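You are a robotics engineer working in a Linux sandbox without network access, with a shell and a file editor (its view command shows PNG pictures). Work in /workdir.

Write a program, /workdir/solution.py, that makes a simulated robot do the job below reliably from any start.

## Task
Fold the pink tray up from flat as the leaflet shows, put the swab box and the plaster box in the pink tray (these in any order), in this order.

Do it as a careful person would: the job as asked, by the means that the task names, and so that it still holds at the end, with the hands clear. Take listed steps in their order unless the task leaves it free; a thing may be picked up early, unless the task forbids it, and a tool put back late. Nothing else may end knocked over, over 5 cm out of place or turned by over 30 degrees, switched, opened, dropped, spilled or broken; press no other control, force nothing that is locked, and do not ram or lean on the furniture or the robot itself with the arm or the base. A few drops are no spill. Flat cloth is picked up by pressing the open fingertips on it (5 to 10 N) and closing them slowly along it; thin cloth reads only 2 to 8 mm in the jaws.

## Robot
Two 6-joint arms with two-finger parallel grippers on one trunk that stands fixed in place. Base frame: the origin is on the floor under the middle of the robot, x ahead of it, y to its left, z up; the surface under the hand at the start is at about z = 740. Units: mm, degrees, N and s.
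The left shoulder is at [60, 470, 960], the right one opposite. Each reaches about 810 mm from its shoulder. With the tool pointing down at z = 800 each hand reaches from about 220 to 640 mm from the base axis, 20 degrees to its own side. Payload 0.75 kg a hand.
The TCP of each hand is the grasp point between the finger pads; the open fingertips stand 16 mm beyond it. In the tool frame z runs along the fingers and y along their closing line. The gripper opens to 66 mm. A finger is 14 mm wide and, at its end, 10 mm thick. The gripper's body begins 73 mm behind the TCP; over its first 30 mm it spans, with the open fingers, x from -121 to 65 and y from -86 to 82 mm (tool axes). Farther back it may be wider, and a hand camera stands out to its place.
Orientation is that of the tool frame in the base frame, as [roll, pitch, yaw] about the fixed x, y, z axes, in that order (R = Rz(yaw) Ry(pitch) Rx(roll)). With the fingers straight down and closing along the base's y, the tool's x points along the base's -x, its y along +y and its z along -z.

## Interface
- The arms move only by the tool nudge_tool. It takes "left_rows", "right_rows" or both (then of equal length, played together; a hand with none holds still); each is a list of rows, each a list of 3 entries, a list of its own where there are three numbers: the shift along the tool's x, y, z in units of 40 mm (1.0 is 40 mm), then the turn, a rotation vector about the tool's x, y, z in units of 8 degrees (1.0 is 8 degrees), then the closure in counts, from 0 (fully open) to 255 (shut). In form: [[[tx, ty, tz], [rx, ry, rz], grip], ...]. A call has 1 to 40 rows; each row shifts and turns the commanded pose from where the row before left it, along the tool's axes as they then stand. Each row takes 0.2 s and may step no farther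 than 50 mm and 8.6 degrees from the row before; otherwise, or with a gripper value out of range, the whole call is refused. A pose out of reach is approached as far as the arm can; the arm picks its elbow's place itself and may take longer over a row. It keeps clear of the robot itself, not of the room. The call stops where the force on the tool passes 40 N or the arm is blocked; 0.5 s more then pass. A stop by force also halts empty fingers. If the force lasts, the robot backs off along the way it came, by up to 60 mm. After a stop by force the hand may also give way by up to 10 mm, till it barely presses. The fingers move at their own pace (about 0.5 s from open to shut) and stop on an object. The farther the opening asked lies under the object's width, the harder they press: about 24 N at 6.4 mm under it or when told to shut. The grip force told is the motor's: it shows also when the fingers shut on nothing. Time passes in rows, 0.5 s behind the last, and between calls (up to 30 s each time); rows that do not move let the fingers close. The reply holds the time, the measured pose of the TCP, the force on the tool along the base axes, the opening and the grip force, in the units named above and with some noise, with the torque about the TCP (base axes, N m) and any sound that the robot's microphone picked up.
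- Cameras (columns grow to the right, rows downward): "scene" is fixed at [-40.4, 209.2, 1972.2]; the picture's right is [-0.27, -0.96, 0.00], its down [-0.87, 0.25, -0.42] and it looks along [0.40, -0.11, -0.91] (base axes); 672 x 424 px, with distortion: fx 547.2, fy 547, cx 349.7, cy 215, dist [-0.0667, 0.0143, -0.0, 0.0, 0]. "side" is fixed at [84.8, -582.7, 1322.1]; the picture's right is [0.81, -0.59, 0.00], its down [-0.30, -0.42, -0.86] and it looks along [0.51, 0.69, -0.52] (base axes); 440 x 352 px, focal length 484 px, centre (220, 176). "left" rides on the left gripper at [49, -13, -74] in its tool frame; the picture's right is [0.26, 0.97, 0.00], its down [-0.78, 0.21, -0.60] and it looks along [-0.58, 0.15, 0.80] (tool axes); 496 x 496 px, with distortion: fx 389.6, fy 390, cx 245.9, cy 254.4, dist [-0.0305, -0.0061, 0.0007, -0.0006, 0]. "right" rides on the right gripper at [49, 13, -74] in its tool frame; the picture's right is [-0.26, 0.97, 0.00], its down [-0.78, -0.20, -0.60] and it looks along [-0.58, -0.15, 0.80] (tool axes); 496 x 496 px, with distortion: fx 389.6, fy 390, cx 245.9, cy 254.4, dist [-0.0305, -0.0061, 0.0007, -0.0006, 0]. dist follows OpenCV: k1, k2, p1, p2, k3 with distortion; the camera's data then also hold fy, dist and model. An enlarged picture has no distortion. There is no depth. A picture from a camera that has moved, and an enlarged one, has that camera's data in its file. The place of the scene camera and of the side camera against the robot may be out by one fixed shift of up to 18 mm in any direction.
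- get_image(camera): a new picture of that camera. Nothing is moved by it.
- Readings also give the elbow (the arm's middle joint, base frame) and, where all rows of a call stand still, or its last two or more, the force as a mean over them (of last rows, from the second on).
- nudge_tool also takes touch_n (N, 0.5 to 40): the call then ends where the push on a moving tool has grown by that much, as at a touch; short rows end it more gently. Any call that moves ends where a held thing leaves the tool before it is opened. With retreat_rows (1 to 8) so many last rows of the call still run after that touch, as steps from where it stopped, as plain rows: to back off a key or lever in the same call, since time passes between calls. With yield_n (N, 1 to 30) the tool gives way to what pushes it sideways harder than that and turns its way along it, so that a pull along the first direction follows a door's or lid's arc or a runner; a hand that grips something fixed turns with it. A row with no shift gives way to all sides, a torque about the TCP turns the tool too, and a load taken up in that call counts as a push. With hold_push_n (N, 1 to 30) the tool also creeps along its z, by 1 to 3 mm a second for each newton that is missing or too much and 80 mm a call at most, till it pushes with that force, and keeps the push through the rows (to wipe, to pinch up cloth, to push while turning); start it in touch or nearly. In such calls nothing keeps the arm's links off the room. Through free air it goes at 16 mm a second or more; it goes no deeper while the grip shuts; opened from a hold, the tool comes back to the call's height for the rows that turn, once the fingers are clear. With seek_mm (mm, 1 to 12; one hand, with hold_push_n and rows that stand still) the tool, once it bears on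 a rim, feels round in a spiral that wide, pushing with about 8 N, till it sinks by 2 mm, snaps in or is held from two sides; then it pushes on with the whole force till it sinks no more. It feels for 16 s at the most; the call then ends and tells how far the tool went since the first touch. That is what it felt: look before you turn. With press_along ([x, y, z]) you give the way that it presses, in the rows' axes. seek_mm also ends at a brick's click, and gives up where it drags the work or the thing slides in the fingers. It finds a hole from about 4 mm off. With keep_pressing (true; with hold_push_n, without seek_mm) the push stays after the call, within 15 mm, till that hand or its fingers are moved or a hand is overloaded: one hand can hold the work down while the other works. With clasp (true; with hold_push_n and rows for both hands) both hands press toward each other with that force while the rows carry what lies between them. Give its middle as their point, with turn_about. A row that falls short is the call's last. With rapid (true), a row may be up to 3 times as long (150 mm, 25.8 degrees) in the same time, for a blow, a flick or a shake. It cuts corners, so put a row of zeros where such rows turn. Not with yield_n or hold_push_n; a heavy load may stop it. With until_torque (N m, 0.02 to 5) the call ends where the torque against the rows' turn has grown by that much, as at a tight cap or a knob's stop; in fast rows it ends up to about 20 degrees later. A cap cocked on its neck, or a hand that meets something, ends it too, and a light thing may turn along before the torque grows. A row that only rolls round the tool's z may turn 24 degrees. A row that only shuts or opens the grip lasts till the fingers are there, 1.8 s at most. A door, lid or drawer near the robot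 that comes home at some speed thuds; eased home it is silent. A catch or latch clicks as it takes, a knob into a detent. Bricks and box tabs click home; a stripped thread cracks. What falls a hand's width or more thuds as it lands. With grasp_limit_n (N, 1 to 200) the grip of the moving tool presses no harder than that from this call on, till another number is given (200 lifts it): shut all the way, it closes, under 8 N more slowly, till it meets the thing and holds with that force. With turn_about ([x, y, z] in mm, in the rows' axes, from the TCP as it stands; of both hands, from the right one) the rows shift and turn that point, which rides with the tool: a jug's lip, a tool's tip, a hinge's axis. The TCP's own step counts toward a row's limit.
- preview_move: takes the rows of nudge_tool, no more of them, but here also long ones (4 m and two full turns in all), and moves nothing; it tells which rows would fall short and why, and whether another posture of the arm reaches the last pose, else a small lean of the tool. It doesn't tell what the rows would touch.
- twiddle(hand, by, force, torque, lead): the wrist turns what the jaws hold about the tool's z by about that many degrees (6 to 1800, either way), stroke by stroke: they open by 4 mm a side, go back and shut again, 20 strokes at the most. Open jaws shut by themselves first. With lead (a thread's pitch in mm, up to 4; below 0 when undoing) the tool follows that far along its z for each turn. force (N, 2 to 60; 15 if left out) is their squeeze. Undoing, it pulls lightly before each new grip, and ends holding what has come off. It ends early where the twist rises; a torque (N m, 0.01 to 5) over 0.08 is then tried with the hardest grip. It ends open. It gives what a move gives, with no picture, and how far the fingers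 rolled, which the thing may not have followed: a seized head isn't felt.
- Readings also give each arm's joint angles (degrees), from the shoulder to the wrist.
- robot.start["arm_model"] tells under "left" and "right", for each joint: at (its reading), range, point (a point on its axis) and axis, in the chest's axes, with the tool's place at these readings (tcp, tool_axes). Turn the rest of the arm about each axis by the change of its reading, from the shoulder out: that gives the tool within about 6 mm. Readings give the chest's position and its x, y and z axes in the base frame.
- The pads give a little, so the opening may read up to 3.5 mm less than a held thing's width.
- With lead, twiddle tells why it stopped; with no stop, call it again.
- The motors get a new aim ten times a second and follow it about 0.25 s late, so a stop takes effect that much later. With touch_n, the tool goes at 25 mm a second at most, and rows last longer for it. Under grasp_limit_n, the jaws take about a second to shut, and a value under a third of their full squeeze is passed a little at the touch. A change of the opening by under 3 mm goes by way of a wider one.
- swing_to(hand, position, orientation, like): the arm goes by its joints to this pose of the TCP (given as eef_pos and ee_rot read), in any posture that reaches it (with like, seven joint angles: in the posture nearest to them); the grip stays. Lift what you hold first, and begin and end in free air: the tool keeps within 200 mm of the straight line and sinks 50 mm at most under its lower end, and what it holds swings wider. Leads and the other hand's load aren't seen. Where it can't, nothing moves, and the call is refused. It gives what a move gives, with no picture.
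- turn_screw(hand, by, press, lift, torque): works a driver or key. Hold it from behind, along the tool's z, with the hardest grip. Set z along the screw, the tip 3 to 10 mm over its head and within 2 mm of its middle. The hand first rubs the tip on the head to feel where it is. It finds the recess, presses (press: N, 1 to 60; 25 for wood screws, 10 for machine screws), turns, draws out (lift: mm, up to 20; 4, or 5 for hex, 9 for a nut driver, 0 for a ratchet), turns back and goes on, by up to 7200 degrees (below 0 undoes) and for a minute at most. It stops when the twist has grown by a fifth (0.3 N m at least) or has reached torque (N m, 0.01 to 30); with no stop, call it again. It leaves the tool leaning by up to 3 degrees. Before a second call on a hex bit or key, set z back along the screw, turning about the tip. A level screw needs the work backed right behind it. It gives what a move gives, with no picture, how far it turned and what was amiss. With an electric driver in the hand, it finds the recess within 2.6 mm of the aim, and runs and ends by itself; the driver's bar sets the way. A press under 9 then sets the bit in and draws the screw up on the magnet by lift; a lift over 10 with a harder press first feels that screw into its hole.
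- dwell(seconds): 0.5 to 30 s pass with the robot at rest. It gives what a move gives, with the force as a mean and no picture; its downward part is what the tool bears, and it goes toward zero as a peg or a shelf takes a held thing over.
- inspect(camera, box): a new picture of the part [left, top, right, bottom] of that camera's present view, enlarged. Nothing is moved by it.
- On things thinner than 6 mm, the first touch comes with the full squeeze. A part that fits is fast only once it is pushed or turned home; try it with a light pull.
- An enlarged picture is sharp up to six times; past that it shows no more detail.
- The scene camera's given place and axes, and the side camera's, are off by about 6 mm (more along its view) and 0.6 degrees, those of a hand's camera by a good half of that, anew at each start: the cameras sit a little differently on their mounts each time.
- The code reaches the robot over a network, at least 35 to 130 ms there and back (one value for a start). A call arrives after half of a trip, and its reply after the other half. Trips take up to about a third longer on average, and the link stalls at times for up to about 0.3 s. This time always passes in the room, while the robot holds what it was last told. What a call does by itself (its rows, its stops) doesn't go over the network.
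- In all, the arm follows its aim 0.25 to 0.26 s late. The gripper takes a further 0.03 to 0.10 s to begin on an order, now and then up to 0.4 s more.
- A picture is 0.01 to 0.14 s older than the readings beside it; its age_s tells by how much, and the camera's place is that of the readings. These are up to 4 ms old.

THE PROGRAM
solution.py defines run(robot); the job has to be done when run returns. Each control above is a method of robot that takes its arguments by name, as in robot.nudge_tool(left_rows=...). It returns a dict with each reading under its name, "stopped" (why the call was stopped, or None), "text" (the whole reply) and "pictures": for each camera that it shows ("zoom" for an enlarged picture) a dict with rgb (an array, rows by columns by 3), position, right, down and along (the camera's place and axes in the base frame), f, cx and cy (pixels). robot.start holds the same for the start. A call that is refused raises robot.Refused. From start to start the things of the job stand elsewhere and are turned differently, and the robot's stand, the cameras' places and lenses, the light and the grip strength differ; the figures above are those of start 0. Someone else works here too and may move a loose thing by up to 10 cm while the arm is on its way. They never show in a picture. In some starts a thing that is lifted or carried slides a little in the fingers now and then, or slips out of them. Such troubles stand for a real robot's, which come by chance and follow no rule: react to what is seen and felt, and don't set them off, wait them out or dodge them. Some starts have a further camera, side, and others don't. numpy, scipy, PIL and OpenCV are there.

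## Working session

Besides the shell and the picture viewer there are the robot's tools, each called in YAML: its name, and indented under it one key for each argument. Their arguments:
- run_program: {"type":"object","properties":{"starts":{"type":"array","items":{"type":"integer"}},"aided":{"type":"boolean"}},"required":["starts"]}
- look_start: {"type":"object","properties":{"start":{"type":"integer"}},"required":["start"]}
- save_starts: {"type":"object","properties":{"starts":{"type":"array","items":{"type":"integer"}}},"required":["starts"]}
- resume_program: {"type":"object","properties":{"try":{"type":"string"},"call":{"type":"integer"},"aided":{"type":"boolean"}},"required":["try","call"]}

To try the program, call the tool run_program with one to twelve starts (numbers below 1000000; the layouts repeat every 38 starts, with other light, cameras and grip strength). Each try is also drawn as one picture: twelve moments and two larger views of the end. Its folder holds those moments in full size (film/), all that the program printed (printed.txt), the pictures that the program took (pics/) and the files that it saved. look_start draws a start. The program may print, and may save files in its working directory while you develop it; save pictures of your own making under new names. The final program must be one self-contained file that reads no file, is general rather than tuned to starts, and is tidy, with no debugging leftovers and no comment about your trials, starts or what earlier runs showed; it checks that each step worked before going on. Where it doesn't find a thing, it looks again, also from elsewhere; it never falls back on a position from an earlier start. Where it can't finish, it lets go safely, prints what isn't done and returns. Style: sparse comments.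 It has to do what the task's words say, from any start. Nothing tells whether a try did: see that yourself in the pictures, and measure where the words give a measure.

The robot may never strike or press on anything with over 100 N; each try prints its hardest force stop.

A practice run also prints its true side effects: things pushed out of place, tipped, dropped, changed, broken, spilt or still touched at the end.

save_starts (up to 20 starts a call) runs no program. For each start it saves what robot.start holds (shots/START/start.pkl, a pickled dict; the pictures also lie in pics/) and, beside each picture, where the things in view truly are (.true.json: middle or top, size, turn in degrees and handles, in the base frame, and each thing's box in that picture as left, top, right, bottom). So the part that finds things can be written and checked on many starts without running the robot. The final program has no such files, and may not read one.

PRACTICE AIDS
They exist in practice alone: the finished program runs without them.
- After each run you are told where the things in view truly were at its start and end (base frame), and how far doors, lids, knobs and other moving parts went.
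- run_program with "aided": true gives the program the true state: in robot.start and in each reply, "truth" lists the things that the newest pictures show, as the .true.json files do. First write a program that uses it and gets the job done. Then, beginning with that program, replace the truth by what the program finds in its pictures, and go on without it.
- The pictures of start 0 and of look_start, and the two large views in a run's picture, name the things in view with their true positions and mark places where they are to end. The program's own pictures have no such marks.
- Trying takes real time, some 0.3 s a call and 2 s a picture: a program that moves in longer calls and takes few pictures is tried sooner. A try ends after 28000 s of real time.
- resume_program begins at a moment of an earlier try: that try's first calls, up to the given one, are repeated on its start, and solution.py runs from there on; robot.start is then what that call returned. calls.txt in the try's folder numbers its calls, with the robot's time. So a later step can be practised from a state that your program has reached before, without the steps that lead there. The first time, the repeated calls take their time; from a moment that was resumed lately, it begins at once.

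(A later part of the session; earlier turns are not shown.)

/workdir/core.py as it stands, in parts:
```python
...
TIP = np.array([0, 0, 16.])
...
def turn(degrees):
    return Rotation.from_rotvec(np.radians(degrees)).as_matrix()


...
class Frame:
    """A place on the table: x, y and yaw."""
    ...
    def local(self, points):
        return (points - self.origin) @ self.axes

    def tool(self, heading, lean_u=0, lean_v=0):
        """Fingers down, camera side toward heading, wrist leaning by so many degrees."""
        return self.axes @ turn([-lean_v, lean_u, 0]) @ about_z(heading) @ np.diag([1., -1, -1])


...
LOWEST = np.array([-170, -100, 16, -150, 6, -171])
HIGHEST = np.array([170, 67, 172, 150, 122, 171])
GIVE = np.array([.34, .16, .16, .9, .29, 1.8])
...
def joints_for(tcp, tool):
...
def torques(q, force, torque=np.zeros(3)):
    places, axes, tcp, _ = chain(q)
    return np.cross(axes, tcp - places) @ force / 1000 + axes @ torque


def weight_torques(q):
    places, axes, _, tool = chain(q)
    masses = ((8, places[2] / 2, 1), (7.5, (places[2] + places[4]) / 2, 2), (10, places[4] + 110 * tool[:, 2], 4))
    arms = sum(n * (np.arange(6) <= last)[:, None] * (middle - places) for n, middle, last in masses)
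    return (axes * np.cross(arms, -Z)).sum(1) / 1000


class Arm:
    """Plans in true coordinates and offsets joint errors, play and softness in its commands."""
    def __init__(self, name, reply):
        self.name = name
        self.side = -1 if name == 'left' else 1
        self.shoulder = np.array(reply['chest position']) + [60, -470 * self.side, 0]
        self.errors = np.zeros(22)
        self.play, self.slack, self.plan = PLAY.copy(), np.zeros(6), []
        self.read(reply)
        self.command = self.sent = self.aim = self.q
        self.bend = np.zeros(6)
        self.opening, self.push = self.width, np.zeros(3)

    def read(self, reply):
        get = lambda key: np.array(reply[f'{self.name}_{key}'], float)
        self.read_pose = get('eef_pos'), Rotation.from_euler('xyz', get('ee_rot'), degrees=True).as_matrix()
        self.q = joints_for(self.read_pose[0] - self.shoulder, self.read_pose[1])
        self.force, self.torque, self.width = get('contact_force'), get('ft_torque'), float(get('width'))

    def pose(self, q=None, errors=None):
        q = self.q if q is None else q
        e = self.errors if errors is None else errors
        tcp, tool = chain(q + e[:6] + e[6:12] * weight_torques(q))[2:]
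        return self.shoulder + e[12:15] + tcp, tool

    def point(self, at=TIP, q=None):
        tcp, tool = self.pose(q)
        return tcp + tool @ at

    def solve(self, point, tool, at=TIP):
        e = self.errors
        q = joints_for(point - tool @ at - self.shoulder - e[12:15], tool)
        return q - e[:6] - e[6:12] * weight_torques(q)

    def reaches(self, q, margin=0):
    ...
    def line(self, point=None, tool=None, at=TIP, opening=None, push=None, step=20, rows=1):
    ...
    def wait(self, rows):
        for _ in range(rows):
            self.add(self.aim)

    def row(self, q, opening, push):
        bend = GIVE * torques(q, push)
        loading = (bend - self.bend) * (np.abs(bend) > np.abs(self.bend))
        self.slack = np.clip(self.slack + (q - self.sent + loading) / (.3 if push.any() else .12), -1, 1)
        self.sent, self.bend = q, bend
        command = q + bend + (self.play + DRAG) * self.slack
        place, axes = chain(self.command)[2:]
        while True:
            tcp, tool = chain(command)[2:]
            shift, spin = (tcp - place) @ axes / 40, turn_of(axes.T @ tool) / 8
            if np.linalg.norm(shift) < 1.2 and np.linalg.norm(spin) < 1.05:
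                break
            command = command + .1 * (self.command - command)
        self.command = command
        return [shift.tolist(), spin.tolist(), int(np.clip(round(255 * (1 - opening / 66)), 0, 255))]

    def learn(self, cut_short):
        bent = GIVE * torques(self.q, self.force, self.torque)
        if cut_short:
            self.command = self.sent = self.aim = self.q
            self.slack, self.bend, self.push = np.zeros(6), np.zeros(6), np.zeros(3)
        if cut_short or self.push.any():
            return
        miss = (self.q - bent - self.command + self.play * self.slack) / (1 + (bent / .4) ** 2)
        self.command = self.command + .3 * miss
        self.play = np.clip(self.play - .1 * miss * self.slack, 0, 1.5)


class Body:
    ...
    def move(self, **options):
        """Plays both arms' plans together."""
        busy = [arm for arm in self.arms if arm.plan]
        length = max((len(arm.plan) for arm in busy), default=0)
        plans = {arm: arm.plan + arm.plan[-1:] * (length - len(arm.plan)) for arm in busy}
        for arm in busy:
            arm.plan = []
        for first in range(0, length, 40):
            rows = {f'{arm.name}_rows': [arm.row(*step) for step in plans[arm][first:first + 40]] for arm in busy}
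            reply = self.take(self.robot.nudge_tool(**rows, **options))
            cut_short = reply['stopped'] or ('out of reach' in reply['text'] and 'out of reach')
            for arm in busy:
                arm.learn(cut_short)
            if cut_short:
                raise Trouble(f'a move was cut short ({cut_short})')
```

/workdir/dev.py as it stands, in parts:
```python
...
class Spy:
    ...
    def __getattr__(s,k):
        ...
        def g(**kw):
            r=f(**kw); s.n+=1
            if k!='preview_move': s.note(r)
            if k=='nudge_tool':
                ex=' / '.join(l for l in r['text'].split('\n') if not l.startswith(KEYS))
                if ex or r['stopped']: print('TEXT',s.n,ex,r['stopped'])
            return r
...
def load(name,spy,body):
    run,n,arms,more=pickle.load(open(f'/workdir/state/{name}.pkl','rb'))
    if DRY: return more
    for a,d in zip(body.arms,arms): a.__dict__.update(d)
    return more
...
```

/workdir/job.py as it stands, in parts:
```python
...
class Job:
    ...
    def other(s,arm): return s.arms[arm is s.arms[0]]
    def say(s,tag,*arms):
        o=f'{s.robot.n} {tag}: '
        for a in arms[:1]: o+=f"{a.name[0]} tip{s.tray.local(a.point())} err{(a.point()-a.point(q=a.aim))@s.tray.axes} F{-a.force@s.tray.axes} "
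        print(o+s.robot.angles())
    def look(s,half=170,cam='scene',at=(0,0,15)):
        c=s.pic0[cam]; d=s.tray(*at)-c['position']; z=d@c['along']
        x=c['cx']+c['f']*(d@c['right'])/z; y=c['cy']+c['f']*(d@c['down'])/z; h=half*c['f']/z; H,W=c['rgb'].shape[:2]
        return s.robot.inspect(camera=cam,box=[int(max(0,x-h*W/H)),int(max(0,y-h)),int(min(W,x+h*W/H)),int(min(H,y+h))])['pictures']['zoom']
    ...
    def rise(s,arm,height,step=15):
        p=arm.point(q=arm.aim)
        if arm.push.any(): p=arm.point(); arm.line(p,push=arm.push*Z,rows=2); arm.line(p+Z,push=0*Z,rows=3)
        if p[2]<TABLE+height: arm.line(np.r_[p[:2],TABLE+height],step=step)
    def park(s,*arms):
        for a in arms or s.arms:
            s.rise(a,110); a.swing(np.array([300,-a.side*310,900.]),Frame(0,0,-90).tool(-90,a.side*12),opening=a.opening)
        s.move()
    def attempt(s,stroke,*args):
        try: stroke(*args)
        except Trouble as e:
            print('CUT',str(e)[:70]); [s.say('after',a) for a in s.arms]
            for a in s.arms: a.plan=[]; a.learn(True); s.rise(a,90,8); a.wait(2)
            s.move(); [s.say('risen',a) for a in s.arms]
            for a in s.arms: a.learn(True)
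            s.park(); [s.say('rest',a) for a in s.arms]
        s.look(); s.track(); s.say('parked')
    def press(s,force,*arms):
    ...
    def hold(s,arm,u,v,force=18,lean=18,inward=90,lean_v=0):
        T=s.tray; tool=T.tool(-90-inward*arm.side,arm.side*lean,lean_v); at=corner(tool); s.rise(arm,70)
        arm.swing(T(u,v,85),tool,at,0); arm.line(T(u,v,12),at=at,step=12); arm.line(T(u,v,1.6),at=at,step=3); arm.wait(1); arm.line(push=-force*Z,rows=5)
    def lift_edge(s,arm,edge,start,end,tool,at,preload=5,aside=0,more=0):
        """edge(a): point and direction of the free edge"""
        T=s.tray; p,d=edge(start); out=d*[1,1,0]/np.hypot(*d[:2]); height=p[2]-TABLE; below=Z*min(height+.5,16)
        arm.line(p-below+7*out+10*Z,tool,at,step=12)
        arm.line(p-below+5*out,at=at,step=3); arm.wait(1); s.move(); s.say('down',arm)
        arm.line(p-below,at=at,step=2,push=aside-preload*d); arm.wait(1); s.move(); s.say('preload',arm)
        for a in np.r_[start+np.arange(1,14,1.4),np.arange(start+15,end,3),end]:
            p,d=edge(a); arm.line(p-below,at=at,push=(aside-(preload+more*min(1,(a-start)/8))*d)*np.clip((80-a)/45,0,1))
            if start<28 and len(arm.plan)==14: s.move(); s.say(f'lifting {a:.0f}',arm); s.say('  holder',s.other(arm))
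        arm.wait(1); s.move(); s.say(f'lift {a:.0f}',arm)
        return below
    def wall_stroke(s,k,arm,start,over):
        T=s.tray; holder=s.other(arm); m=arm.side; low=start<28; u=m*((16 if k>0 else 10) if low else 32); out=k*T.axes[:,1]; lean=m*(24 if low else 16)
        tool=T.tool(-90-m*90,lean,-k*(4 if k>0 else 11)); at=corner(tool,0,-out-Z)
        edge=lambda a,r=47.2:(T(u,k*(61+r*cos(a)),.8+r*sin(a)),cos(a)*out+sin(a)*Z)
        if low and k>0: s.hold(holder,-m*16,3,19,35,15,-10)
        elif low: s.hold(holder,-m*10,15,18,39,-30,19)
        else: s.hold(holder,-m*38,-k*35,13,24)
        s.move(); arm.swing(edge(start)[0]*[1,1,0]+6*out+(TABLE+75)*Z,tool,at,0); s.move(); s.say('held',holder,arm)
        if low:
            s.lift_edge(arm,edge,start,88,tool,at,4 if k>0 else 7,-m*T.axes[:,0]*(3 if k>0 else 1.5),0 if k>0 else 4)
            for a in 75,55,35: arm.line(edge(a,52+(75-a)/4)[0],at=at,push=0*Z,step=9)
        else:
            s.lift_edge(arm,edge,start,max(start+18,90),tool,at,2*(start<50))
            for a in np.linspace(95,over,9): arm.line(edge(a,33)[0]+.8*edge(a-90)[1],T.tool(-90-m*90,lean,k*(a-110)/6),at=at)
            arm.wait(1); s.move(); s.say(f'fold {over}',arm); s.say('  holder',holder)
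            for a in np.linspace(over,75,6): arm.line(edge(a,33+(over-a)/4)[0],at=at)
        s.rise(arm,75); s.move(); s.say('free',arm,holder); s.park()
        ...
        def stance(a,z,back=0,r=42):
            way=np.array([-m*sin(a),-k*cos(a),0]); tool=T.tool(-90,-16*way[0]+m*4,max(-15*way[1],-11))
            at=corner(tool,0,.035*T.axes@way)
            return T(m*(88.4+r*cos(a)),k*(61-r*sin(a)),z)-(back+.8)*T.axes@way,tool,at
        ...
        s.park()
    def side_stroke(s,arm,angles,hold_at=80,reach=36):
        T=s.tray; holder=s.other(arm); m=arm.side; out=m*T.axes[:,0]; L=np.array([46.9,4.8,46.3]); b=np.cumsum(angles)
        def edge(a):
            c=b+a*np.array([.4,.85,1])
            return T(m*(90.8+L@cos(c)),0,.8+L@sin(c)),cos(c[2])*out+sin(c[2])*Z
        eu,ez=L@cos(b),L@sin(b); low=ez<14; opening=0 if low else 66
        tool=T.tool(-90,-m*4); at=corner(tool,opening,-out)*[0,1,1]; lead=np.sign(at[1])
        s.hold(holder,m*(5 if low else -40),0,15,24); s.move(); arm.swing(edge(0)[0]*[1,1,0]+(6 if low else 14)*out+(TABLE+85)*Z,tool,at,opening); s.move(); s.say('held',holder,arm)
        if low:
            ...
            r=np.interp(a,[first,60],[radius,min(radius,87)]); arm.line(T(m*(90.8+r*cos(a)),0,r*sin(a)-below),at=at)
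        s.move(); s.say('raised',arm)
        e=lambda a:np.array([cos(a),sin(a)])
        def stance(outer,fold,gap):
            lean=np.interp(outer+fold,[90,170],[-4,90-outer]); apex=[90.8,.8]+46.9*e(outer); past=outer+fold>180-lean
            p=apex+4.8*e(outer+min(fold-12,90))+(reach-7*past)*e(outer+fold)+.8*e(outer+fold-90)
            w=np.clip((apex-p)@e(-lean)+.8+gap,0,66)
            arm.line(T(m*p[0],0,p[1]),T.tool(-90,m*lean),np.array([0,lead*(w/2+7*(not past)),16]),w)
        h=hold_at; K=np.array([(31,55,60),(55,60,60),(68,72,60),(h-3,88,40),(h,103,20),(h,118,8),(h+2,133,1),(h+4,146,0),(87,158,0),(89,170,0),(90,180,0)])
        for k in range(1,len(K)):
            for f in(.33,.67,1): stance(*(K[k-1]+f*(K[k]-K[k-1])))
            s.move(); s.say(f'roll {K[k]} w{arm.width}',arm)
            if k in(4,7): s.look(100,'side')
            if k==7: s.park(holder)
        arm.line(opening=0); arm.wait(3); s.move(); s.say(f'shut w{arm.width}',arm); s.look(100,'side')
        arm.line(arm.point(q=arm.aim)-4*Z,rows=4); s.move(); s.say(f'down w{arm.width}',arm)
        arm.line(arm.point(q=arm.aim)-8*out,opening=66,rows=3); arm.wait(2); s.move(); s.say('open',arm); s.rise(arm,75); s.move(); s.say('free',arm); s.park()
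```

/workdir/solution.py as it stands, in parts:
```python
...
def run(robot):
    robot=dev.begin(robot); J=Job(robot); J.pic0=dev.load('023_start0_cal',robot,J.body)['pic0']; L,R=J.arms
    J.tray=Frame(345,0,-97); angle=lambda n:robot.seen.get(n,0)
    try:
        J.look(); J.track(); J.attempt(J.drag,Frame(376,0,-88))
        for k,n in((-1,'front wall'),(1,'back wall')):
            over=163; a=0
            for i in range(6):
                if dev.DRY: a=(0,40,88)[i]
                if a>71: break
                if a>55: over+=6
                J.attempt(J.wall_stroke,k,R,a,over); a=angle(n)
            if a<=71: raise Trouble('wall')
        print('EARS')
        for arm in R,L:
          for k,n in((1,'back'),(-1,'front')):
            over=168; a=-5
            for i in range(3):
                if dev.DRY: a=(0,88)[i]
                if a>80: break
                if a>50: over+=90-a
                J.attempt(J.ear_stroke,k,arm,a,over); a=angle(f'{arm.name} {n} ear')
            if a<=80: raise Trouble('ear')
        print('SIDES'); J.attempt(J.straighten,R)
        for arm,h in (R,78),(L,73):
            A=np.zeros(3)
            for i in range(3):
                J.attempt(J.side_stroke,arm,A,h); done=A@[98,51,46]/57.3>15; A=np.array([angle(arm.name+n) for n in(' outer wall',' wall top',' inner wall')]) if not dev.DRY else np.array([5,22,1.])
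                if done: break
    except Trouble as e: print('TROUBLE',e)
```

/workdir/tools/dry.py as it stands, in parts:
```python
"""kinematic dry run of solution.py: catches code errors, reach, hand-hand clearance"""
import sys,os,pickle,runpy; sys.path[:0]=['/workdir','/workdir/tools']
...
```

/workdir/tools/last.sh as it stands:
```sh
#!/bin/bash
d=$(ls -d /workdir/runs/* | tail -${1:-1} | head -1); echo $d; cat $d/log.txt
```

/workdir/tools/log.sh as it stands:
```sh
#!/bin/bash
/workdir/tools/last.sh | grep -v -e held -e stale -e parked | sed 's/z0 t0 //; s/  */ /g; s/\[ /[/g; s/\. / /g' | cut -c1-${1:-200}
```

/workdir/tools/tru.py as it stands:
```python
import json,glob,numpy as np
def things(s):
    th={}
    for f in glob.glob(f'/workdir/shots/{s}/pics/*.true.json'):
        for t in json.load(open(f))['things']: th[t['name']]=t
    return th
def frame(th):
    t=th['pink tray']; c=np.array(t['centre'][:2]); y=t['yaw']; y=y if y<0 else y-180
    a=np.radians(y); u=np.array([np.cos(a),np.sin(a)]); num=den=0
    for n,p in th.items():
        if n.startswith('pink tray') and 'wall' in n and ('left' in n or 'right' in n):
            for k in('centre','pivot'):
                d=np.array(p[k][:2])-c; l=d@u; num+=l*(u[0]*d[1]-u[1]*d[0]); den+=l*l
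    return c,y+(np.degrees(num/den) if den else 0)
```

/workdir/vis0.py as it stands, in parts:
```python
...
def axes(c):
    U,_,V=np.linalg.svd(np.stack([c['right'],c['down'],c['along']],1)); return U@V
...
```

```bash
cd /workdir
python - <<'EOF'
s=open('job.py').read()
s=s.replace("""            for a in s.arms: a.plan=[]; a.learn(True); s.rise(a,90,8); a.wait(2)
            s.move(); [s.say('risen',a) for a in s.arms]
            for a in s.arms: a.learn(True)
            s.park(); [s.say('rest',a) for a in s.arms]
""","""            for a in s.arms: a.forget(); s.rise(a,90,8)
            s.move(); s.park()
""")
s=s.replace("def lift_edge(s,arm,edge,start,end,tool,at,preload=5,aside=0,more=0):","def lift_edge(s,arm,edge,start,end,tool,at,preload=5,aside=0,brace=4):")
s=s.replace("push=(aside-(preload+more*min(1,(a-start)/8))*d)*np.clip((80-a)/45,0,1))","push=(aside-preload*d)*np.clip((80-a)/45,0,1))")
s=s.replace("step=2,push=aside-preload*d); arm.wait(1);","step=2,push=aside-preload*d); arm.wait(1); h=s.other(arm); h.line(push=h.push+brace*out-aside*.7,rows=3);")
s=s.replace("4 if k>0 else 7,-m*T.axes[:,0]*(3 if k>0 else 1.5),0 if k>0 else 4)","4 if k>0 else 8,-m*T.axes[:,0]*(3 if k>0 else 1.5),6)")
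s=s.replace("-k*(4 if k>0 else 11)","-k*4")
s=s.replace("s.hold(holder,-m*10,15,18,39,-30,19)","s.hold(holder,-m*10,15,17,39,-30,19)")
open('job.py','w').write(s)
s=open('core.py').read()
s=s.replace("""    def learn(self, cut_short):
        bent = GIVE * torques(self.q, self.force, self.torque)
        if cut_short:
            self.command = self.sent = self.aim = self.q
            self.slack, self.bend, self.push = np.zeros(6), np.zeros(6), np.zeros(3)
        if cut_short or self.push.any():
            return
""","""    def forget(self):
        \"\"\"Drops what is planned but not yet sent.\"\"\"
        self.plan = []
        self.aim, self.opening, self.push = self.sent, *self.told

    def learn(self, cut_short):
        if cut_short:
            self.command = self.sent = self.q
            self.slack, self.bend, self.told = np.zeros(6), np.zeros(6), (self.told[0], np.zeros(3))
            self.forget()
        if cut_short or self.push.any():
            return
        bent = GIVE * torques(self.q, self.force, self.torque)
""")
s=s.replace("self.opening, self.push = self.width, np.zeros(3)","self.opening, self.push = self.told = self.width, np.zeros(3)")
s=s.replace("self.sent, self.bend = q, bend","self.sent, self.bend, self.told = q, bend, (opening, push)")
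s=s.replace("""            for arm in busy:
                arm.learn(cut_short)""","""            for arm in self.arms if reply['stopped'] else busy:
                arm.learn(cut_short)""")
open('core.py','w').write(s)
s=open('dev.py').read()
s=s.replace("if ex or r['stopped']: print","if (ex and not ex.endswith(' N')) or r['stopped']: print")
open('dev.py','w').write(s)
EOF
python tools/dry.py 0
```

```text
call 69: hands 24 plate 131
call 70: hands 24 plate 111
call 87: hands 24 plate 126
call 88: hands 24 plate 102
dry run ended;
```

resume_program:
  try: "023_start0"
  call: 39
  aided: true

```text
start 0: the program ran to its end; ended at 732 s after 201 calls; force stops 0; side effects: none; picture: runs/042_start0/film.png
truly, at the start (base frame, mm): pink tray middle [391.0, 92.0, 741.0], turned -112.0 degrees; swab box middle [544.0, 10.0, 758.0], turned 144.0 degrees; pink tray inside top [394.0, 90.0, 742.0], turned -112.0 degrees; plaster box middle [542.0, -135.0, 758.0], turned -24.0 degrees; sale burst middle [479.0, 375.0, 812.0], turned -90.0 degrees; pink tray left inner wall middle [454.0, 245.0, 741.0], turned to 0.0 degrees (shut 90.0, open 0.0); pink tray left wall top middle [444.0, 221.0, 741.0], turned to 0.0 degrees (shut 90.0, open 0.0); pink tray left outer wall middle [434.0, 197.0, 741.0], turned to 0.0 degrees (shut 90.0, open 0.0); pink tray left front ear middle [358.0, 230.0, 741.0], turned to 0.0 degrees (shut 90.0, open 0.0); pink tray left back ear middle [511.0, 166.0, 741.0], turned to 0.0 degrees (shut 90.0, open 0.0); figure two tile middle [286.0, 403.0, 776.0], turned -90.0 degrees; pink tray front wall middle [312.0, 124.0, 741.0], turned to 0.0 degrees (shut 90.0, open 0.0); pink tray right inner wall middle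 [327.0, -62.0, 741.0], turned to 0.0 degrees (shut 90.0, open 0.0); pink tray back wall middle [469.0, 59.0, 741.0], turned to -0.0 degrees (shut 90.0, open 0.0); pink tray right wall top middle [337.0, -38.0, 741.0], turned to 0.0 degrees (shut 90.0, open 0.0); pink tray right outer wall middle [347.0, -14.0, 741.0], turned to 0.0 degrees (shut 90.0, open 0.0)
truly, at the end (base frame, mm): pink tray middle [369.0, -157.0, 741.0], turned -146.0 degrees; swab box middle [553.0, 52.0, 767.0], turned -96.0 degrees; pink tray inside top [371.0, -160.0, 742.0], turned -146.0 degrees; plaster box middle [560.0, -143.0, 758.0], turned -30.0 degrees; pink tray right inner wall middle [285.0, -214.0, 793.0], turned to 73.2 degrees (shut 90.0, open 0.0); pink tray right back ear middle [317.0, -242.0, 769.0], turned to 84.5 degrees (shut 90.0, open 0.0); pink tray right wall top middle [268.0, -225.0, 779.0], turned to 28.1 degrees (shut 90.0, open 0.0); figure two tile middle [286.0, 403.0, 776.0], turned -90.0 degrees; pink tray right outer wall middle [281.0, -216.0, 759.0], turned to 49.9 degrees (shut 90.0, open 0.0); black travel pack middle [427.0, -370.0, 776.0], turned 94.0 degrees; pink tray right front ear middle [272.0, -175.0, 768.0], turned to 85.8 degrees (shut 90.0, open 0.0); yellow lane ticket middle [287.0, -452.0, 766.0], turned -90.0 degrees; sale burst middle [479.0, 375.0, 812.0], turned -90.0 degrees; figure seven tile middle [286.0, 470.0, 776.0], turned -90.0 degrees; pink tray back wall middle [407.0, -212.0, 764.0], turned to 74.6 degrees (shut 90.0, open 0.0); yellow travel pack middle [422.0, -485.0, 776.0], turned -85.0 degrees
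truly, parts that move: pink tray left inner wall turns from 90 (shut) to 0 (open) degrees: 0 at the start, 0 to 1.2 on the way, 1.1 at the end; pink tray left wall top turns from 90 (shut) to 0 (open) degrees: 0 at the start, 0 to 1.1 on the way, 1 at the end; pink tray left outer wall turns from 90 (shut) to 0 (open) degrees: 0 at the start, 0 to 4.4 on the way, 4.4 at the end; pink tray left front ear turns from 90 (shut) to 0 (open) degrees: 0 at the start, -22.8 to 166.4 on the way, 87.2 at the end; pink tray left back ear turns from 90 (shut) to 0 (open) degrees: 0 at the start, -8.3 to 165.2 on the way, 86 at the end; pink tray front wall turns from 90 (shut) to 0 (open) degrees: 0 at the start, 0 to 149.2 on the way, 77.6 at the end; pink tray right inner wall turns from 90 (shut) to 0 (open) degrees: 0 at the start, 0 to 123.4 on the way, 73.2 at the end; pink tray back wall turns from 90 (shut) to 0 (open) degrees: -0 at the start, -0 to 142.7 on the way, 74.6 at the end
```

```bash
cd /workdir && tools/log.sh 150 | sed '/SIDES/,$d' | grep -e free -e TROUBLE -e CUT -e 'lifting 2' | head -20; tools/log.sh 190 | sed -n '/SIDES/,$p' | grep -v -e down: -e preload -e lifting -e holder | sed 's/\[[-0-9. ]*\] |/|/' | head -50
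```

```text
21 lifting 24: r tip[4.5 -113.7 16 ] err[0.3 -2.7 -5.8] F[3.8 4.8 4.1] [378 1 -90.] | FW=13 RWT=1
24 free: r tip[6.1 -120.5 70.9] err[1.9 -1.7 -4.1] F[-1.2 0.4 2.5] [378 1 -90.] | RWT=1
31 lifting 24: r tip[4.4 -113.7 16.3] err[0.2 -2.6 -5.6] F[3 4.5 3.8] [378 0 -89.6] | FW=13 RWT=1
34 free: r tip[5.1 -119.4 73.3] err[0.9 -0.6 -1.7] F[0.2 -0.1 1.3] [378 0 -89.4] | 
41 lifting 24: r tip[4 -113.5 16.5] err[-0.2 -2.5 -5.3] F[4.5 4.5 4.4] [378 -2 -88.8] | FW=14
44 free: r tip[5.7 -119.1 69.7] err[1.5 -0.4 -5.3] F[-1.7 0 2.5] [378 -2 -88.5] | FW=2
51 lifting 26: r tip[5.9 -112.4 15.8] err[1.8 -2.2 -5.8] F[3.7 5.5 3.3] [379 -5 -87.5] | FW=15
54 free: r tip[5.5 -121.6 70 ] err[1.3 -2.9 -5 ] F[-1.6 0.1 2.5] [379 -5 -87.5] | FW=40
63 free: r tip[28.4 -81.8 72.5] err[2.7 0.5 -2.5] F[1.4 -1.7 1.9] [380 -5 -87.1] | FW=77 LFE=-12 RFE=-12
70 lifting 24: r tip[4.3 99.7 11.1] err[-5.9 -11.2 -10.7] F[4.9 -5.7 3.1] [378 -4 -86.7] | FW=77 LFE=-12 RFE=-12
73 free: r tip[12.4 116.7 67.5] err[2.2 -1.9 -7.5] F[-1.5 1.3 3.4] [378 -4 -86.7] | FW=77 LFE=-12 RFE=-12
80 lifting 24: r tip[4.7 100.1 12.1] err[-5.5 -10.8 -9.7] F[4.8 -5.8 2.6] [378 -2 -86.8] | FW=77 LFE=-12 RFE=-12
83 free: r tip[12 118 69.4] err[1.8 -0.6 -5.6] F[0.2 0.6 1.9] [378 -2 -86.8] | FW=77 LFE=-12 RFE=-12
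90 lifting 24: r tip[5.1 98.1 10 ] err[-5.1 -12.8 -11.8] F[5 -6.1 2.4] [378 -1 -87.5] | FW=77 LFE=-12 RFE=-12
93 free: r tip[13.1 118.5 68.6] err[2.9 -0.2 -6.4] F[1.3 -0.8 1.9] [378 -1 -87.5] | FW=77 LFE=-12 RFE=-12
100 lifting 24: r tip[7.7 113.1 20.7] err[-2.5 2.1 -1.1] F[6.9 -13.8 2.6] [379 0 -87.9] | BW=19 FW=77 LFE=-12 RFE=-12
103 free: r tip[13.3 119.5 67.7] err[3.1 0.8 -7.3] F[-0.4 0.2 2 ] [379 0 -88.] | BW=42 FW=77 LFE=-12 RFE=-12
112 free: r tip[27.5 82.9 76.7] err[1.9 0.6 1.7] F[-1.7 2.6 1.7] [380 0 -88.4] | BW=74 FW=77 LFE=-12 RFE=-12
121 free: r tip[118.5 27.1 74.5] err[2.7 -0.9 -0.5] F[-0.3 0.4 2.9] [382 -2 -88.3] | BW=58 FW=77 LFE=-12 RBE=85 RFE=-12
130 free: r tip[115.9 -30.8 73.2] err[0.1 -2.5 -1.8] F[-1 0.4 3.4] [386 -4 -88.2] | BW=58 FW=73 LFE=-12 RBE=85 RFE=86
SIDES
153 straight: r tip[48.9 68.8 30.2] err[4 6.4 -3.4] F[2.8 -8.6 1.8] | BW=92 FW=72 LBE=86 LFE=88 RBE=85 RFE=86
154 free: r tip[45.5 91.8 71.4] err[0.6 0.3 -3.6] F[-0.7 0.8 1.5] | BW=75 FW=72 LBE=86 LFE=88 RBE=85 RFE=86
155 straight: r tip[46.5 -67.2 31.2] err[1.6 -4.7 -2.4] F[-2.6 7.3 -0.7] | BW=75 FW=92 LBE=86 LFE=88 RBE=85 RFE=86
156 free: r tip[45.7 -89.5 77.2] err[0.7 2 2.2] F[-1.1 0.5 2.1] | BW=75 FW=78 LBE=86 LFE=88 RBE=85 RFE=86
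165 lift 70: r tip[159.8 0 67.8] err[2.3 0.1 -1.9] F[-3.2 1.3 0.7] | BW=75 FW=78 LBE=86 LFE=88 RBE=85 RFE=86 RIW=16 ROW=21 RWT=40
166 free: r tip[185.7 -0.6 82.3] err[0.5 -0.5 -2.7] F[0.2 0.7 2.8] | BW=75 FW=78 LBE=86 LFE=88 RBE=85 RFE=86 RIW=3 ROW=4 RWT=16
171 raised: r tip[177.5 -0 62.7] err[3.3 -0 -5.2] F[-3.4 3.8 -0.4] | BW=75 FW=78 LBE=86 LFE=88 RBE=85 RFE=86 RIW=16 ROW=26 RWT=54
172 roll [55 60 60] w65.9: r tip[143.4 1.8 67.2] err[1.6 1.8 -3.9] F[1.7 -1.6 -2 ] | BW=75 FW=78 LBE=86 LFE=88 RBE=85 RFE=86 RIW=13 ROW=53 RWT=59
173 roll [68 72 60] w65.8: r tip[115.5 1.7 63 ] err[-2 1.7 -0.4] F[-2.1 3.7 -2.1] | BW=74 FW=78 LBE=86 LFE=88 RBE=85 RFE=86 RIW=12 ROW=76 RWT=57
174 roll [75 88 40] w65.8: r tip[101.4 2 53.3] err[-2.1 2 2.8] F[-2.1 2.4 -4 ] | BW=75 FW=77 LBE=86 LFE=88 RBE=97 RFE=91 RIW=20 ROW=87 RWT=56
175 roll [78 103 20] w54.1: r tip[90.8 1.5 46.9] err[-2.5 1.5 4.6] F[-1.2 2 -6.1] | BW=77 FW=78 LBE=86 LFE=88 RBE=104 RFE=98 RIW=45 ROW=92 RWT=45
177 roll [78 118 8] w39.3: r tip[82.2 2.3 45 ] err[-5 2.4 8.7] F[-5.5 4.4 -12.1] | BW=78 FW=78 LBE=86 LFE=88 RBE=105 RFE=101 RIW=58 ROW=93 RWT=39
178 roll [80 133 1] w28.7: r tip[79 2.4 44.1] err[-4.5 2.4 13.9] F[-5.6 7 -16.4] | BW=79 FW=78 LBE=86 LFE=88 RBE=102 RFE=99 RIW=76 ROW=92 RWT=28
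179 roll [82 146 0] w26.1: r tip[80.7 2.7 40.4] err[-3 2.8 15.1] F[-8.6 7.9 -17.6] | BW=79 FW=78 LBE=86 LFE=88 RBE=95 RFE=94 RIW=106 ROW=91 RWT=11
182 roll [87 158 0] w17.2: r tip[84.7 1 23.6] err[0.6 1 2.1] F[-4.3 4.2 -6.2] | BW=81 FW=81 LBE=86 LFE=88 RBE=89 RFE=89 RIW=112 ROW=89 RWT=46
183 roll [89 170 0] w7.2: r tip[85.8 1.4 20.7] err[-0.5 1.4 1.3] F[-4.1 4 -6.5] | BW=82 FW=82 LBE=86 LFE=88 RBE=90 RFE=90 RIW=123 ROW=90 RWT=54
184 after: l tip[-330.4 -65.3 160.9] err[0 0 0.] F[0.5 -0.9 -0.5] [394 -9 -85.2] z1 t0 | BW=83 FW=83 LBE=86 LFE=87 RBE=90 RFE=90 RIW=123 ROW=90 RWT=56
184 after: r tip[86.2 1.2 19.7] err[0 0 0.] F[0.9 -1.4 -0.2] [394 -9 -85.2] z1 t0 | BW=83 FW=83 LBE=86 LFE=87 RBE=90 RFE=90 RIW=123 ROW=90 RWT=56
188 after: l tip[-528.5 4.4 157.9] err[0 0 0.] F[0.4 0.4 0.8] [368 -156 -147.] z14 t9 | BW=75 FW=78 LBE=86 LFE=87 RBE=85 RFE=86 RIW=73 ROW=51 RWT=28
188 after: r tip[-4.1 -1.9 87.4] err[0 0 0.] F[1.8 -1.5 2.2] [368 -156 -147.] z14 t9 | BW=75 FW=78 LBE=86 LFE=87 RBE=85 RFE=86 RIW=73 ROW=51 RWT=28
CUT the left hand cannot reach its work [-47 67 19 4 95 10.]
193 after: l tip[-193.8 -431.1 158.9] err[8.9 -322.2 62.5] F[0.6 -2.4 0.9] | BW=75 FW=78 LBE=86 LFE=87 LIW=1 LOW=4 LWT=1 RBE=84 RFE=86 RIW=73 ROW=50 RWT=28
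193 after: r tip[-10.9 1.6 6.1] err[-0 1.6 1.9] F[5.2 -0.3 -16.2] | BW=75 FW=78 LBE=86 LFE=87 LIW=1 LOW=4 LWT=1 RBE=84 RFE=86 RIW=73 ROW=50 RWT=28
CUT the left hand cannot reach its work [-47 67 19 4 95 9.]
198 after: l tip[-202.6 -427.6 160.2] err[2.5 -322.1 63.6] F[1.6 -0.7 0.3] | BW=75 FW=78 LBE=86 LFE=87 LIW=1 LOW=4 LWT=1 RBE=84 RFE=86 RIW=73 ROW=50 RWT=28
198 after: r tip[-11.7 1.5 6.4] err[-0.9 1.4 2.1] F[4.9 -0.1 -13.8] | BW=75 FW=78 LBE=86 LFE=87 LIW=1 LOW=4 LWT=1 RBE=84 RFE=86 RIW=73 ROW=50 RWT=28
```

```bash
cd /workdir && grep -E -A1 '^(TEXT|CUT)' runs/042_start0/log.txt | grep -E '^(TEXT|CUT)' | cut -c1-420 | head -5; grep -E '^(6[6-9]|70|71|9[6-9]|100|1[89]|2[0-2]|5[0-2]) ' runs/042_start0/log.txt | sed 's/z0 t0 //; s/  */ /g' | grep -v holder | cut -c1-130; ls runs/042_start0/pics | tail -8
```

```text
TEXT 184 stopped in row 3 (right hand): the held thing left the tool; the commanded pose is now the measured one stopped in row 3 (right hand): the held thing left the tool; the commanded pose is now the measured one
CUT a move was cut short (stopped in row 3 (right hand): the held thing le
TEXT 188 stopped in row 14 (right hand): the held thing left the tool; the commanded pose is now the measured one stopped in row 14 (right hand): the held thing left the tool; the commanded pose is now the measured one
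CUT a move was cut short (stopped in row 14 (right hand): the held thing l
CUT the left hand cannot reach its work [-47.  67.  19.   4.  95.  10.]
18 held: l tip[-0.9 19.3 8. ] err[1.6 1.2 1.3] F[ -2.4 -1.3 -18.5] [378. 1. -90.] | RWT=1
19 down: r tip[ 4.4 -121. 4.7] err[ 0.2 -0.9 2.1] F[-7.3 4.7 -7. ] [378. 1. -90.] | RWT=1
20 preload: r tip[ 2.9 -115.3 4.6] err[-1.3 -0.2 2. ] F[-9.7 12.5 -8.6] [378. 1. -90.1] | RWT=1
21 lifting 24: r tip[ 4.5 -113.7 16. ] err[ 0.3 -2.7 -5.8] F[3.8 4.8 4.1] [378. 1. -90.] | FW=13 RWT=1
22 lifting 66: r tip[ 7.9 -89. 40.4] err[ 3.8 -1.9 -5.4] F[-0.4 0.7 1.6] [378. 1. -90.] | RWT=1
50 preload: r tip[ 2.1 -114.6 4.8] err[-2. 0.5 2.2] F[-6. 12.7 -6.4] [379. -4. -88.4] | FW=2
51 lifting 26: r tip[ 5.9 -112.4 15.8] err[ 1.8 -2.2 -5.8] F[3.7 5.5 3.3] [379. -5. -87.5] | FW=15
52 lifting 68: r tip[ 6.5 -99.2 37.1] err[ 2.3 -13.8 -7.5] F[-8.8 11.1 -4.3] [379. -5. -87.5] | FW=45
67 held: l tip[-11.3 9.3 7.2] err[-0.3 3. 1.4] F[ -7. -4.1 -18. ] [379. -4. -86.8] | FW=77 LFE=-12 RFE=-12
68 down: r tip[ -1.6 131.7 38.9] err[-11.8 11.7 36.3] F[ -3.9 1.9 -29.8] [378. -4. -86.8] | FW=77 LFE=-12 RFE=-12
69 preload: r tip[-14.2 113.6 39. ] err[-24.4 -1.5 36.4] F[ 5.2 -0.9 -10. ] [378. -4. -86.8] | FW=77 LFE=-12 RFE=-12
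70 lifting 24: r tip[ 4.3 99.7 11.1] err[ -5.9 -11.2 -10.7] F[ 4.9 -5.7 3.1] [378. -4. -86.7] | FW=77 LFE=-12 RFE=-12
71 lifting 66: r tip[11.1 85.1 34.4] err[ 1. -1.9 -11.3] F[ 3.1 -4.1 2.7] [378. -4. -86.7] | FW=77 LFE=-12 RFE=-12
97 held: l tip[-11.6 10.3 6.8] err[-0.5 4. 1. ] F[ -4. -1.7 -20.4] [379. 0. -87.5] | FW=77 LFE=-12 RFE=-12
98 down: r tip[ 8.2 121.1 5.3] err[-2. 1. 2.7] F[ -4.4 2.4 -11.4] [379. 0. -87.5] | FW=77 LFE=-12 RFE=-12
99 preload: r tip[ 6.9 117.2 5.9] err[-3.3 2.1 3.3] F[ 2.2 -10.4 -0.5] [379. 0. -87.5] | FW=77 LFE=-12 RFE=-12
100 lifting 24: r tip[ 7.7 113.1 20.7] err[-2.5 2.1 -1.1] F[ 6.9 -13.8 2.6] [379. 0. -87.9] | BW=19 FW=77 LFE=-12 RFE=-12
275_zoom.json
275_zoom.png
279_zoom.json
279_zoom.png
285_zoom.json
285_zoom.png
290_zoom.json
290_zoom.png
```

```bash
cd /workdir
python - <<'EOF'
s=open('job.py').read()
s=s.replace("def wall_stroke(s,k,arm,start,over):","def wall_stroke(s,k,arm,start,over,tries=0):")
s=s.replace("4 if k>0 else 8,-m*T.axes[:,0]*(3 if k>0 else 1.5),6)","(4 if k>0 else 12)+1.5*tries,-m*T.axes[:,0]*(3 if k>0 else 2),(6 if k>0 else 8)+.5*tries)")
s=s.replace("s.hold(holder,-m*10,15,17,39,-30,19)","s.hold(holder,-m*10,15,18,39,-30,19)")
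s=s.replace("for a in s.arms: a.forget(); s.rise(a,90,8)","for a in s.arms: a.forget(); a.opening>1 and (a.line(opening=66),a.wait(3)); s.rise(a,90,8)")
s=s.replace("def side_stroke(s,arm,angles,hold_at=80,reach=36):","def side_stroke(s,arm,angles,pre=128,reach=38):")
i=s.index("        h=hold_at;")
s=s[:i]+'''        K=np.array([(31,55,60),(26,85,60),(np.interp(pre,[128,145],[15,7]),pre,60),(24,pre-22,60),(45,pre*.75,60),(68,pre*.72,60),(80,103,20),(82,118,8),(84,133,2),(86,146,1),(88,158,0),(89,170,0),(90,180,0)])
        def go(tag):
            try: s.move()
            except Trouble as e:
                if 'left the tool' not in str(e): raise
            s.say(f'{tag} w{arm.width}',arm)
        for k in range(1,len(K)):
            for f in(.2,.4,.6,.8,1) if k<6 else (.33,.67,1): stance(*(K[k-1]+f*(K[k]-K[k-1])),K[k][0]*0+(k<6))
            go(f'roll {K[k][:2].round()}')
            if k==9: s.park(holder)
        arm.line(opening=6); arm.wait(3); go('light'); s.look(80,'side')
        for i in range(2): arm.line(arm.point(q=arm.aim)-3*Z,push=-(6+6*i)*Z,rows=4); go('down')
        arm.line(opening=3); arm.wait(3); go('firm')
        arm.line(arm.point(q=arm.aim)-3*Z,push=-20*Z,rows=4); go('down')
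        arm.line(arm.point(),push=0*Z,rows=3); go('eased')
        arm.line(opening=10); arm.wait(2); go('open'); arm.line(arm.point(q=arm.aim)-8*out,opening=66,rows=3); arm.wait(2); go('wide'); s.rise(arm,85); s.move(); s.say('free',arm); s.park()
'''
s=s.replace("def stance(outer,fold,gap):","def stance(outer,fold,gap,early):").replace("lean=np.interp(outer+fold,[90,170],[-4,90-outer])","lean=np.interp(outer+fold,[90,130],[-4,min(10,90-outer)])").replace("p=apex+4.8*e(outer+min(fold-12,90))","p=apex+4.8*e(outer+(fold-10 if early else 70))").replace("w=np.clip((apex-p)@e(-lean)+.8+gap,0,66)","w=np.clip((apex-p)@e(-lean)+.8+gap,6,66)")
open('job.py','w').write(s)
s=open('solution.py').read()
s=s.replace("Frame(376,0,-88)","Frame(368,-25,-88)").replace("J.attempt(J.wall_stroke,k,R,a,over)","J.attempt(J.wall_stroke,k,R,a,over,i)").replace("(R,78),(L,73)","(R,128),(L,142)")
open('solution.py','w').write(s)
EOF
python tools/dry.py 0
```

```text
call 69: hands 24 plate 123
call 70: hands 25 plate 103
call 87: hands 24 plate 118
call 88: hands 24 plate 94
dry run ended;
```

resume_program:
  try: "023_start0"
  call: 39
  aided: true

```text
start 0: the program ran to its end; ended at 223 s after 52 calls; force stops 0; side effects: none; picture: runs/043_start0/film.png
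truly, at the start (base frame, mm): pink tray middle [391.0, 92.0, 741.0], turned -112.0 degrees; swab box middle [544.0, 10.0, 758.0], turned 144.0 degrees; pink tray inside top [394.0, 90.0, 742.0], turned -112.0 degrees; plaster box middle [542.0, -135.0, 758.0], turned -24.0 degrees; sale burst middle [479.0, 375.0, 812.0], turned -90.0 degrees; pink tray left inner wall middle [454.0, 245.0, 741.0], turned to 0.0 degrees (shut 90.0, open 0.0); pink tray left wall top middle [444.0, 221.0, 741.0], turned to 0.0 degrees (shut 90.0, open 0.0); pink tray left outer wall middle [434.0, 197.0, 741.0], turned to 0.0 degrees (shut 90.0, open 0.0); pink tray left front ear middle [358.0, 230.0, 741.0], turned to 0.0 degrees (shut 90.0, open 0.0); pink tray left back ear middle [511.0, 166.0, 741.0], turned to 0.0 degrees (shut 90.0, open 0.0); figure two tile middle [286.0, 403.0, 776.0], turned -90.0 degrees; pink tray front wall middle [312.0, 124.0, 741.0], turned to 0.0 degrees (shut 90.0, open 0.0); pink tray right inner wall middle [327.0, -62.0, 741.0], turned to 0.0 degrees (shut 90.0, open 0.0); pink tray back wall middle [469.0, 59.0, 741.0], turned to -0.0 degrees (shut 90.0, open 0.0); pink tray right wall top middle [337.0, -38.0, 741.0], turned to 0.0 degrees (shut 90.0, open 0.0); pink tray right outer wall middle [347.0, -14.0, 741.0], turned to 0.0 degrees (shut 90.0, open 0.0)
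truly, at the end (base frame, mm): pink tray middle [371.0, -31.0, 741.0], turned -89.0 degrees; swab box middle [544.0, 10.0, 758.0], turned 144.0 degrees; pink tray inside top [375.0, -31.0, 742.0], turned -89.0 degrees; plaster box middle [542.0, -135.0, 758.0], turned -24.0 degrees; figure two tile middle [286.0, 403.0, 776.0], turned -90.0 degrees; black travel pack middle [427.0, -370.0, 776.0], turned 94.0 degrees; yellow lane ticket middle [287.0, -452.0, 766.0], turned -90.0 degrees; sale burst middle [479.0, 375.0, 812.0], turned -90.0 degrees; figure seven tile middle [286.0, 470.0, 776.0], turned -90.0 degrees; pink tray right inner wall middle [375.0, -197.0, 742.0], turned to 0.1 degrees (shut 90.0, open 0.0); pink tray right wall top middle [374.0, -172.0, 741.0], turned to 1.1 degrees (shut 90.0, open 0.0); pink tray right front ear middle [291.0, -148.0, 741.0], turned to 0.0 degrees (shut 90.0, open 0.0); yellow travel pack middle [422.0, -485.0, 776.0], turned -85.0 degrees; pink tray right outer wall middle [374.0, -146.0, 741.0], turned to 0.0 degrees (shut 90.0, open 0.0); black lane ticket middle [287.0, -527.0, 766.0], turned -90.0 degrees; pink tray left inner wall middle [368.0, 134.0, 741.0], turned to 0.1 degrees (shut 90.0, open 0.0)
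truly, parts that move: pink tray left inner wall turns from 90 (shut) to 0 (open) degrees: 0 at the start, 0 to 0.1 on the way, 0.1 at the end; pink tray left wall top turns from 90 (shut) to 0 (open) degrees: 0 at the start, 0 to 0.3 on the way, 0.3 at the end; pink tray left outer wall turns from 90 (shut) to 0 (open) degrees: 0 at the start, 0 to 0.1 on the way, 0 at the end; pink tray left front ear turns from 90 (shut) to 0 (open) degrees: 0 at the start, 0 to 0.2 on the way, 0.2 at the end; pink tray left back ear turns from 90 (shut) to 0 (open) degrees: 0 at the start, 0 to 0.1 on the way, 0.1 at the end; pink tray front wall turns from 90 (shut) to 0 (open) degrees: 0 at the start, 0 to 0.3 on the way, 0.3 at the end; pink tray right inner wall turns from 90 (shut) to 0 (open) degrees: 0 at the start, 0 to 0.1 on the way, 0.1 at the end; pink tray back wall turns from 90 (shut) to 0 (open) degrees: -0 at the start, -0 to 0.3 on the way, 0.3 at the end
```

```bash
cd /workdir && tools/log.sh 150 | sed '/SIDES/,$d' | grep -e free -e TROUBLE -e CUT -e 'lifting 2' | sed 's/tip.*F\[[^]]*\]//' | head -20; tools/last.sh | sed -n '/SIDES/,$p' | grep -v -e 'down: ' -e preload -e lift -e held: -e holder -e stale -e parked | sed 's/z0 t0 //; s/  */ /g; s/\[[-0-9. ]*\] |/|/; s/\. / /g' | cut -c1-170 | head -60
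```

```text
CUT a move was cut short (out of reach)
CUT a move was cut short (out of reach)
CUT a move was cut short (out of reach)
CUT a move was cut short (out of reach)
CUT a move was cut short (out of reach)
CUT a move was cut short (out of reach)
TROUBLE wall
```

```bash
cd /workdir && sed -i 's/Frame(368,-25,-88)/Frame(378,-48,-88)/' solution.py && python tools/dry.py 0
```

```text
call 73: hands 25 plate 133
call 74: hands 25 plate 113
call 91: hands 23 plate 128
call 92: hands 24 plate 104
dry run ended;
```

resume_program:
  try: "023_start0"
  call: 39
  aided: true

```text
start 0: the program ran to its end; ended at 348 s after 88 calls; force stops 0; side effects: none; picture: runs/044_start0/film.png
truly, at the start (base frame, mm): pink tray middle [391.0, 92.0, 741.0], turned -112.0 degrees; swab box middle [544.0, 10.0, 758.0], turned 144.0 degrees; pink tray inside top [394.0, 90.0, 742.0], turned -112.0 degrees; plaster box middle [542.0, -135.0, 758.0], turned -24.0 degrees; sale burst middle [479.0, 375.0, 812.0], turned -90.0 degrees; pink tray left inner wall middle [454.0, 245.0, 741.0], turned to 0.0 degrees (shut 90.0, open 0.0); pink tray left wall top middle [444.0, 221.0, 741.0], turned to 0.0 degrees (shut 90.0, open 0.0); pink tray left outer wall middle [434.0, 197.0, 741.0], turned to 0.0 degrees (shut 90.0, open 0.0); pink tray left front ear middle [358.0, 230.0, 741.0], turned to 0.0 degrees (shut 90.0, open 0.0); pink tray left back ear middle [511.0, 166.0, 741.0], turned to 0.0 degrees (shut 90.0, open 0.0); figure two tile middle [286.0, 403.0, 776.0], turned -90.0 degrees; pink tray front wall middle [312.0, 124.0, 741.0], turned to 0.0 degrees (shut 90.0, open 0.0); pink tray right inner wall middle [327.0, -62.0, 741.0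], turned to 0.0 degrees (shut 90.0, open 0.0); pink tray back wall middle [469.0, 59.0, 741.0], turned to -0.0 degrees (shut 90.0, open 0.0); pink tray right wall top middle [337.0, -38.0, 741.0], turned to 0.0 degrees (shut 90.0, open 0.0); pink tray right outer wall middle [347.0, -14.0, 741.0], turned to 0.0 degrees (shut 90.0, open 0.0)
truly, at the end (base frame, mm): pink tray middle [375.0, -36.0, 741.0], turned -91.0 degrees; swab box middle [544.0, 10.0, 758.0], turned 144.0 degrees; pink tray inside top [379.0, -36.0, 742.0], turned -91.0 degrees; plaster box middle [542.0, -135.0, 758.0], turned -24.0 degrees; figure two tile middle [286.0, 403.0, 776.0], turned -90.0 degrees; black travel pack middle [427.0, -370.0, 776.0], turned 94.0 degrees; sale burst middle [479.0, 375.0, 812.0], turned -90.0 degrees; yellow lane ticket middle [287.0, -452.0, 766.0], turned -90.0 degrees; figure seven tile middle [286.0, 470.0, 776.0], turned -90.0 degrees; pink tray right inner wall middle [374.0, -201.0, 741.0], turned to 0.1 degrees (shut 90.0, open 0.0); pink tray right wall top middle [374.0, -176.0, 741.0], turned to 0.7 degrees (shut 90.0, open 0.0); pink tray right front ear middle [335.0, -125.0, 768.0], turned to 88.3 degrees (shut 90.0, open 0.0); pink tray right outer wall middle [374.0, -150.0, 741.0], turned to 0.0 degrees (shut 90.0, open 0.0); yellow travel pack middle [422.0, -485.0, 776.0], turned -85.0 degrees; pink tray right back ear middle [424.0, -127.0, 774.0], turned to 85.4 degrees (shut 90.0, open 0.0); black lane ticket middle [287.0, -527.0, 766.0], turned -90.0 degrees
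truly, parts that move: pink tray left inner wall turns from 90 (shut) to 0 (open) degrees: 0 at the start, 0 to 0.1 on the way, 0 at the end; pink tray left wall top turns from 90 (shut) to 0 (open) degrees: 0 at the start, 0 to 0.2 on the way, 0.1 at the end; pink tray left outer wall turns from 90 (shut) to 0 (open) degrees: 0 at the start, 0 to 0.9 on the way, 0.1 at the end; pink tray left front ear turns from 90 (shut) to 0 (open) degrees: 0 at the start, -23 to 0.3 on the way, -12 at the end; pink tray left back ear turns from 90 (shut) to 0 (open) degrees: 0 at the start, -11.3 to 0.1 on the way, -3 at the end; pink tray front wall turns from 90 (shut) to 0 (open) degrees: 0 at the start, 0 to 149.4 on the way, 77.4 at the end; pink tray right inner wall turns from 90 (shut) to 0 (open) degrees: 0 at the start, 0 to 0.1 on the way, 0.1 at the end; pink tray back wall turns from 90 (shut) to 0 (open) degrees: -0 at the start, -0 to 144.3 on the way, 58.5 at the end
```

```bash
cd /workdir && tools/log.sh 150 | sed '/SIDES/,$d' | grep -e free -e TROUBLE -e CUT -e 'lifting 2' | sed 's/tip.*F\[[^]]*\]//' | head -20; tools/last.sh | sed -n '/SIDES/,$p' | grep -v -e 'down: ' -e preload -e lift -e held: -e holder -e stale -e parked | sed 's/z0 t0 //; s/  */ /g; s/\[[-0-9. ]*\] |/|/; s/\. / /g' | cut -c1-170 | head -60
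```

```text
25 lifting 24: r  [376 -38 -90.] | FW=14 RWT=1
28 free: r  [376 -39 -89.4] | FW=42 RWT=1
37 free: r  [377 -39 -89.2] | FW=77 LFE=-12 RFE=-12 RWT=1
44 lifting 24: r  [374 -38 -90.2] | BW=14 FW=77 LFE=-12 RFE=-12
47 free: r  [374 -38 -90.4] | BW=39 FW=77 LFE=-12 RFE=-12
56 free: r  [375 -39 -90.6] | BW=75 FW=77 LBE=-3 LFE=-12 RBE=-3 RFE=-12
65 free: r  [376 -38 -90.4] | BW=58 FW=77 LBE=-3 LFE=-12 RBE=86 RFE=-12
74 free: r  [377 -38 -90.6] | BW=58 FW=74 LBE=-3 LFE=-12 RBE=86 RFE=88
CUT the left hand cannot reach its work [-39 67 22 -10 103 -37.]
CUT the left hand cannot reach its work [-39 67 33 -10 92 -35.]
CUT the left hand cannot reach its work [-39 67 35 -10 90 -34.]
TROUBLE ear
```

```bash
cd /workdir && python - <<'EOF'
s=open('core.py').read()
s=s.replace("""    def solve(self, point, tool, at=TIP):
        e = self.errors
        q = joints_for(point - tool @ at - self.shoulder - e[12:15], tool)
        return q - e[:6] - e[6:12] * weight_torques(q)
""","""    def solve(self, point, tool, at=TIP, give=18):
        \"\"\"Joint angles; where the arm is too short the wrist leans up to give degrees toward the shoulder.\"\"\"
        e = self.errors
        axis = np.cross(point - self.shoulder, Z)
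        for lean in np.arange(0, give + .1, .25):
            leaning = turn(lean * axis / np.linalg.norm(axis)) @ tool
            q = joints_for(point - leaning @ at - self.shoulder - e[12:15], leaning)
            q = q - e[:6] - e[6:12] * weight_torques(q)
            if q[1] < HIGHEST[1] - 2 and q[2] > LOWEST[2] + 5:
                break
        return q
""")
open('core.py','w').write(s)
EOF
python -c "
from core import *
import pickle
st=pickle.load(open('shots/0/start.pkl','rb')); a=Arm('left',st); T=Frame(377,-38,-90)
for v in 60,90,120:
    q=a.solve(T(-100,v,14),T.tool(-90,0,15)); print(q.round(),T.local(a.point(q=q)).round(),(a.pose(q)[1][:,2]@T.axes).round(2))
"
sed -i 's/Frame(378,-48,-88)/Frame(379,-42,-88)/' solution.py; python tools/dry.py 0
```

```text
[-43.  65.  39. -10.  86. -41.] [-100.   60.   14.] [ 0.02 -0.24 -0.97]
[-41.  65.  38. -10.  81. -39.] [-100.   90.   14.] [ 0.09 -0.17 -0.98]
[-39.  65.  38. -11.  75. -36.] [-100.  120.   14.] [ 0.16 -0.09 -0.98]call 72: hands 25 plate 134
call 73: hands 25 plate 114
call 90: hands 24 plate 129
call 91: hands 24 plate 105
dry run ended;
```

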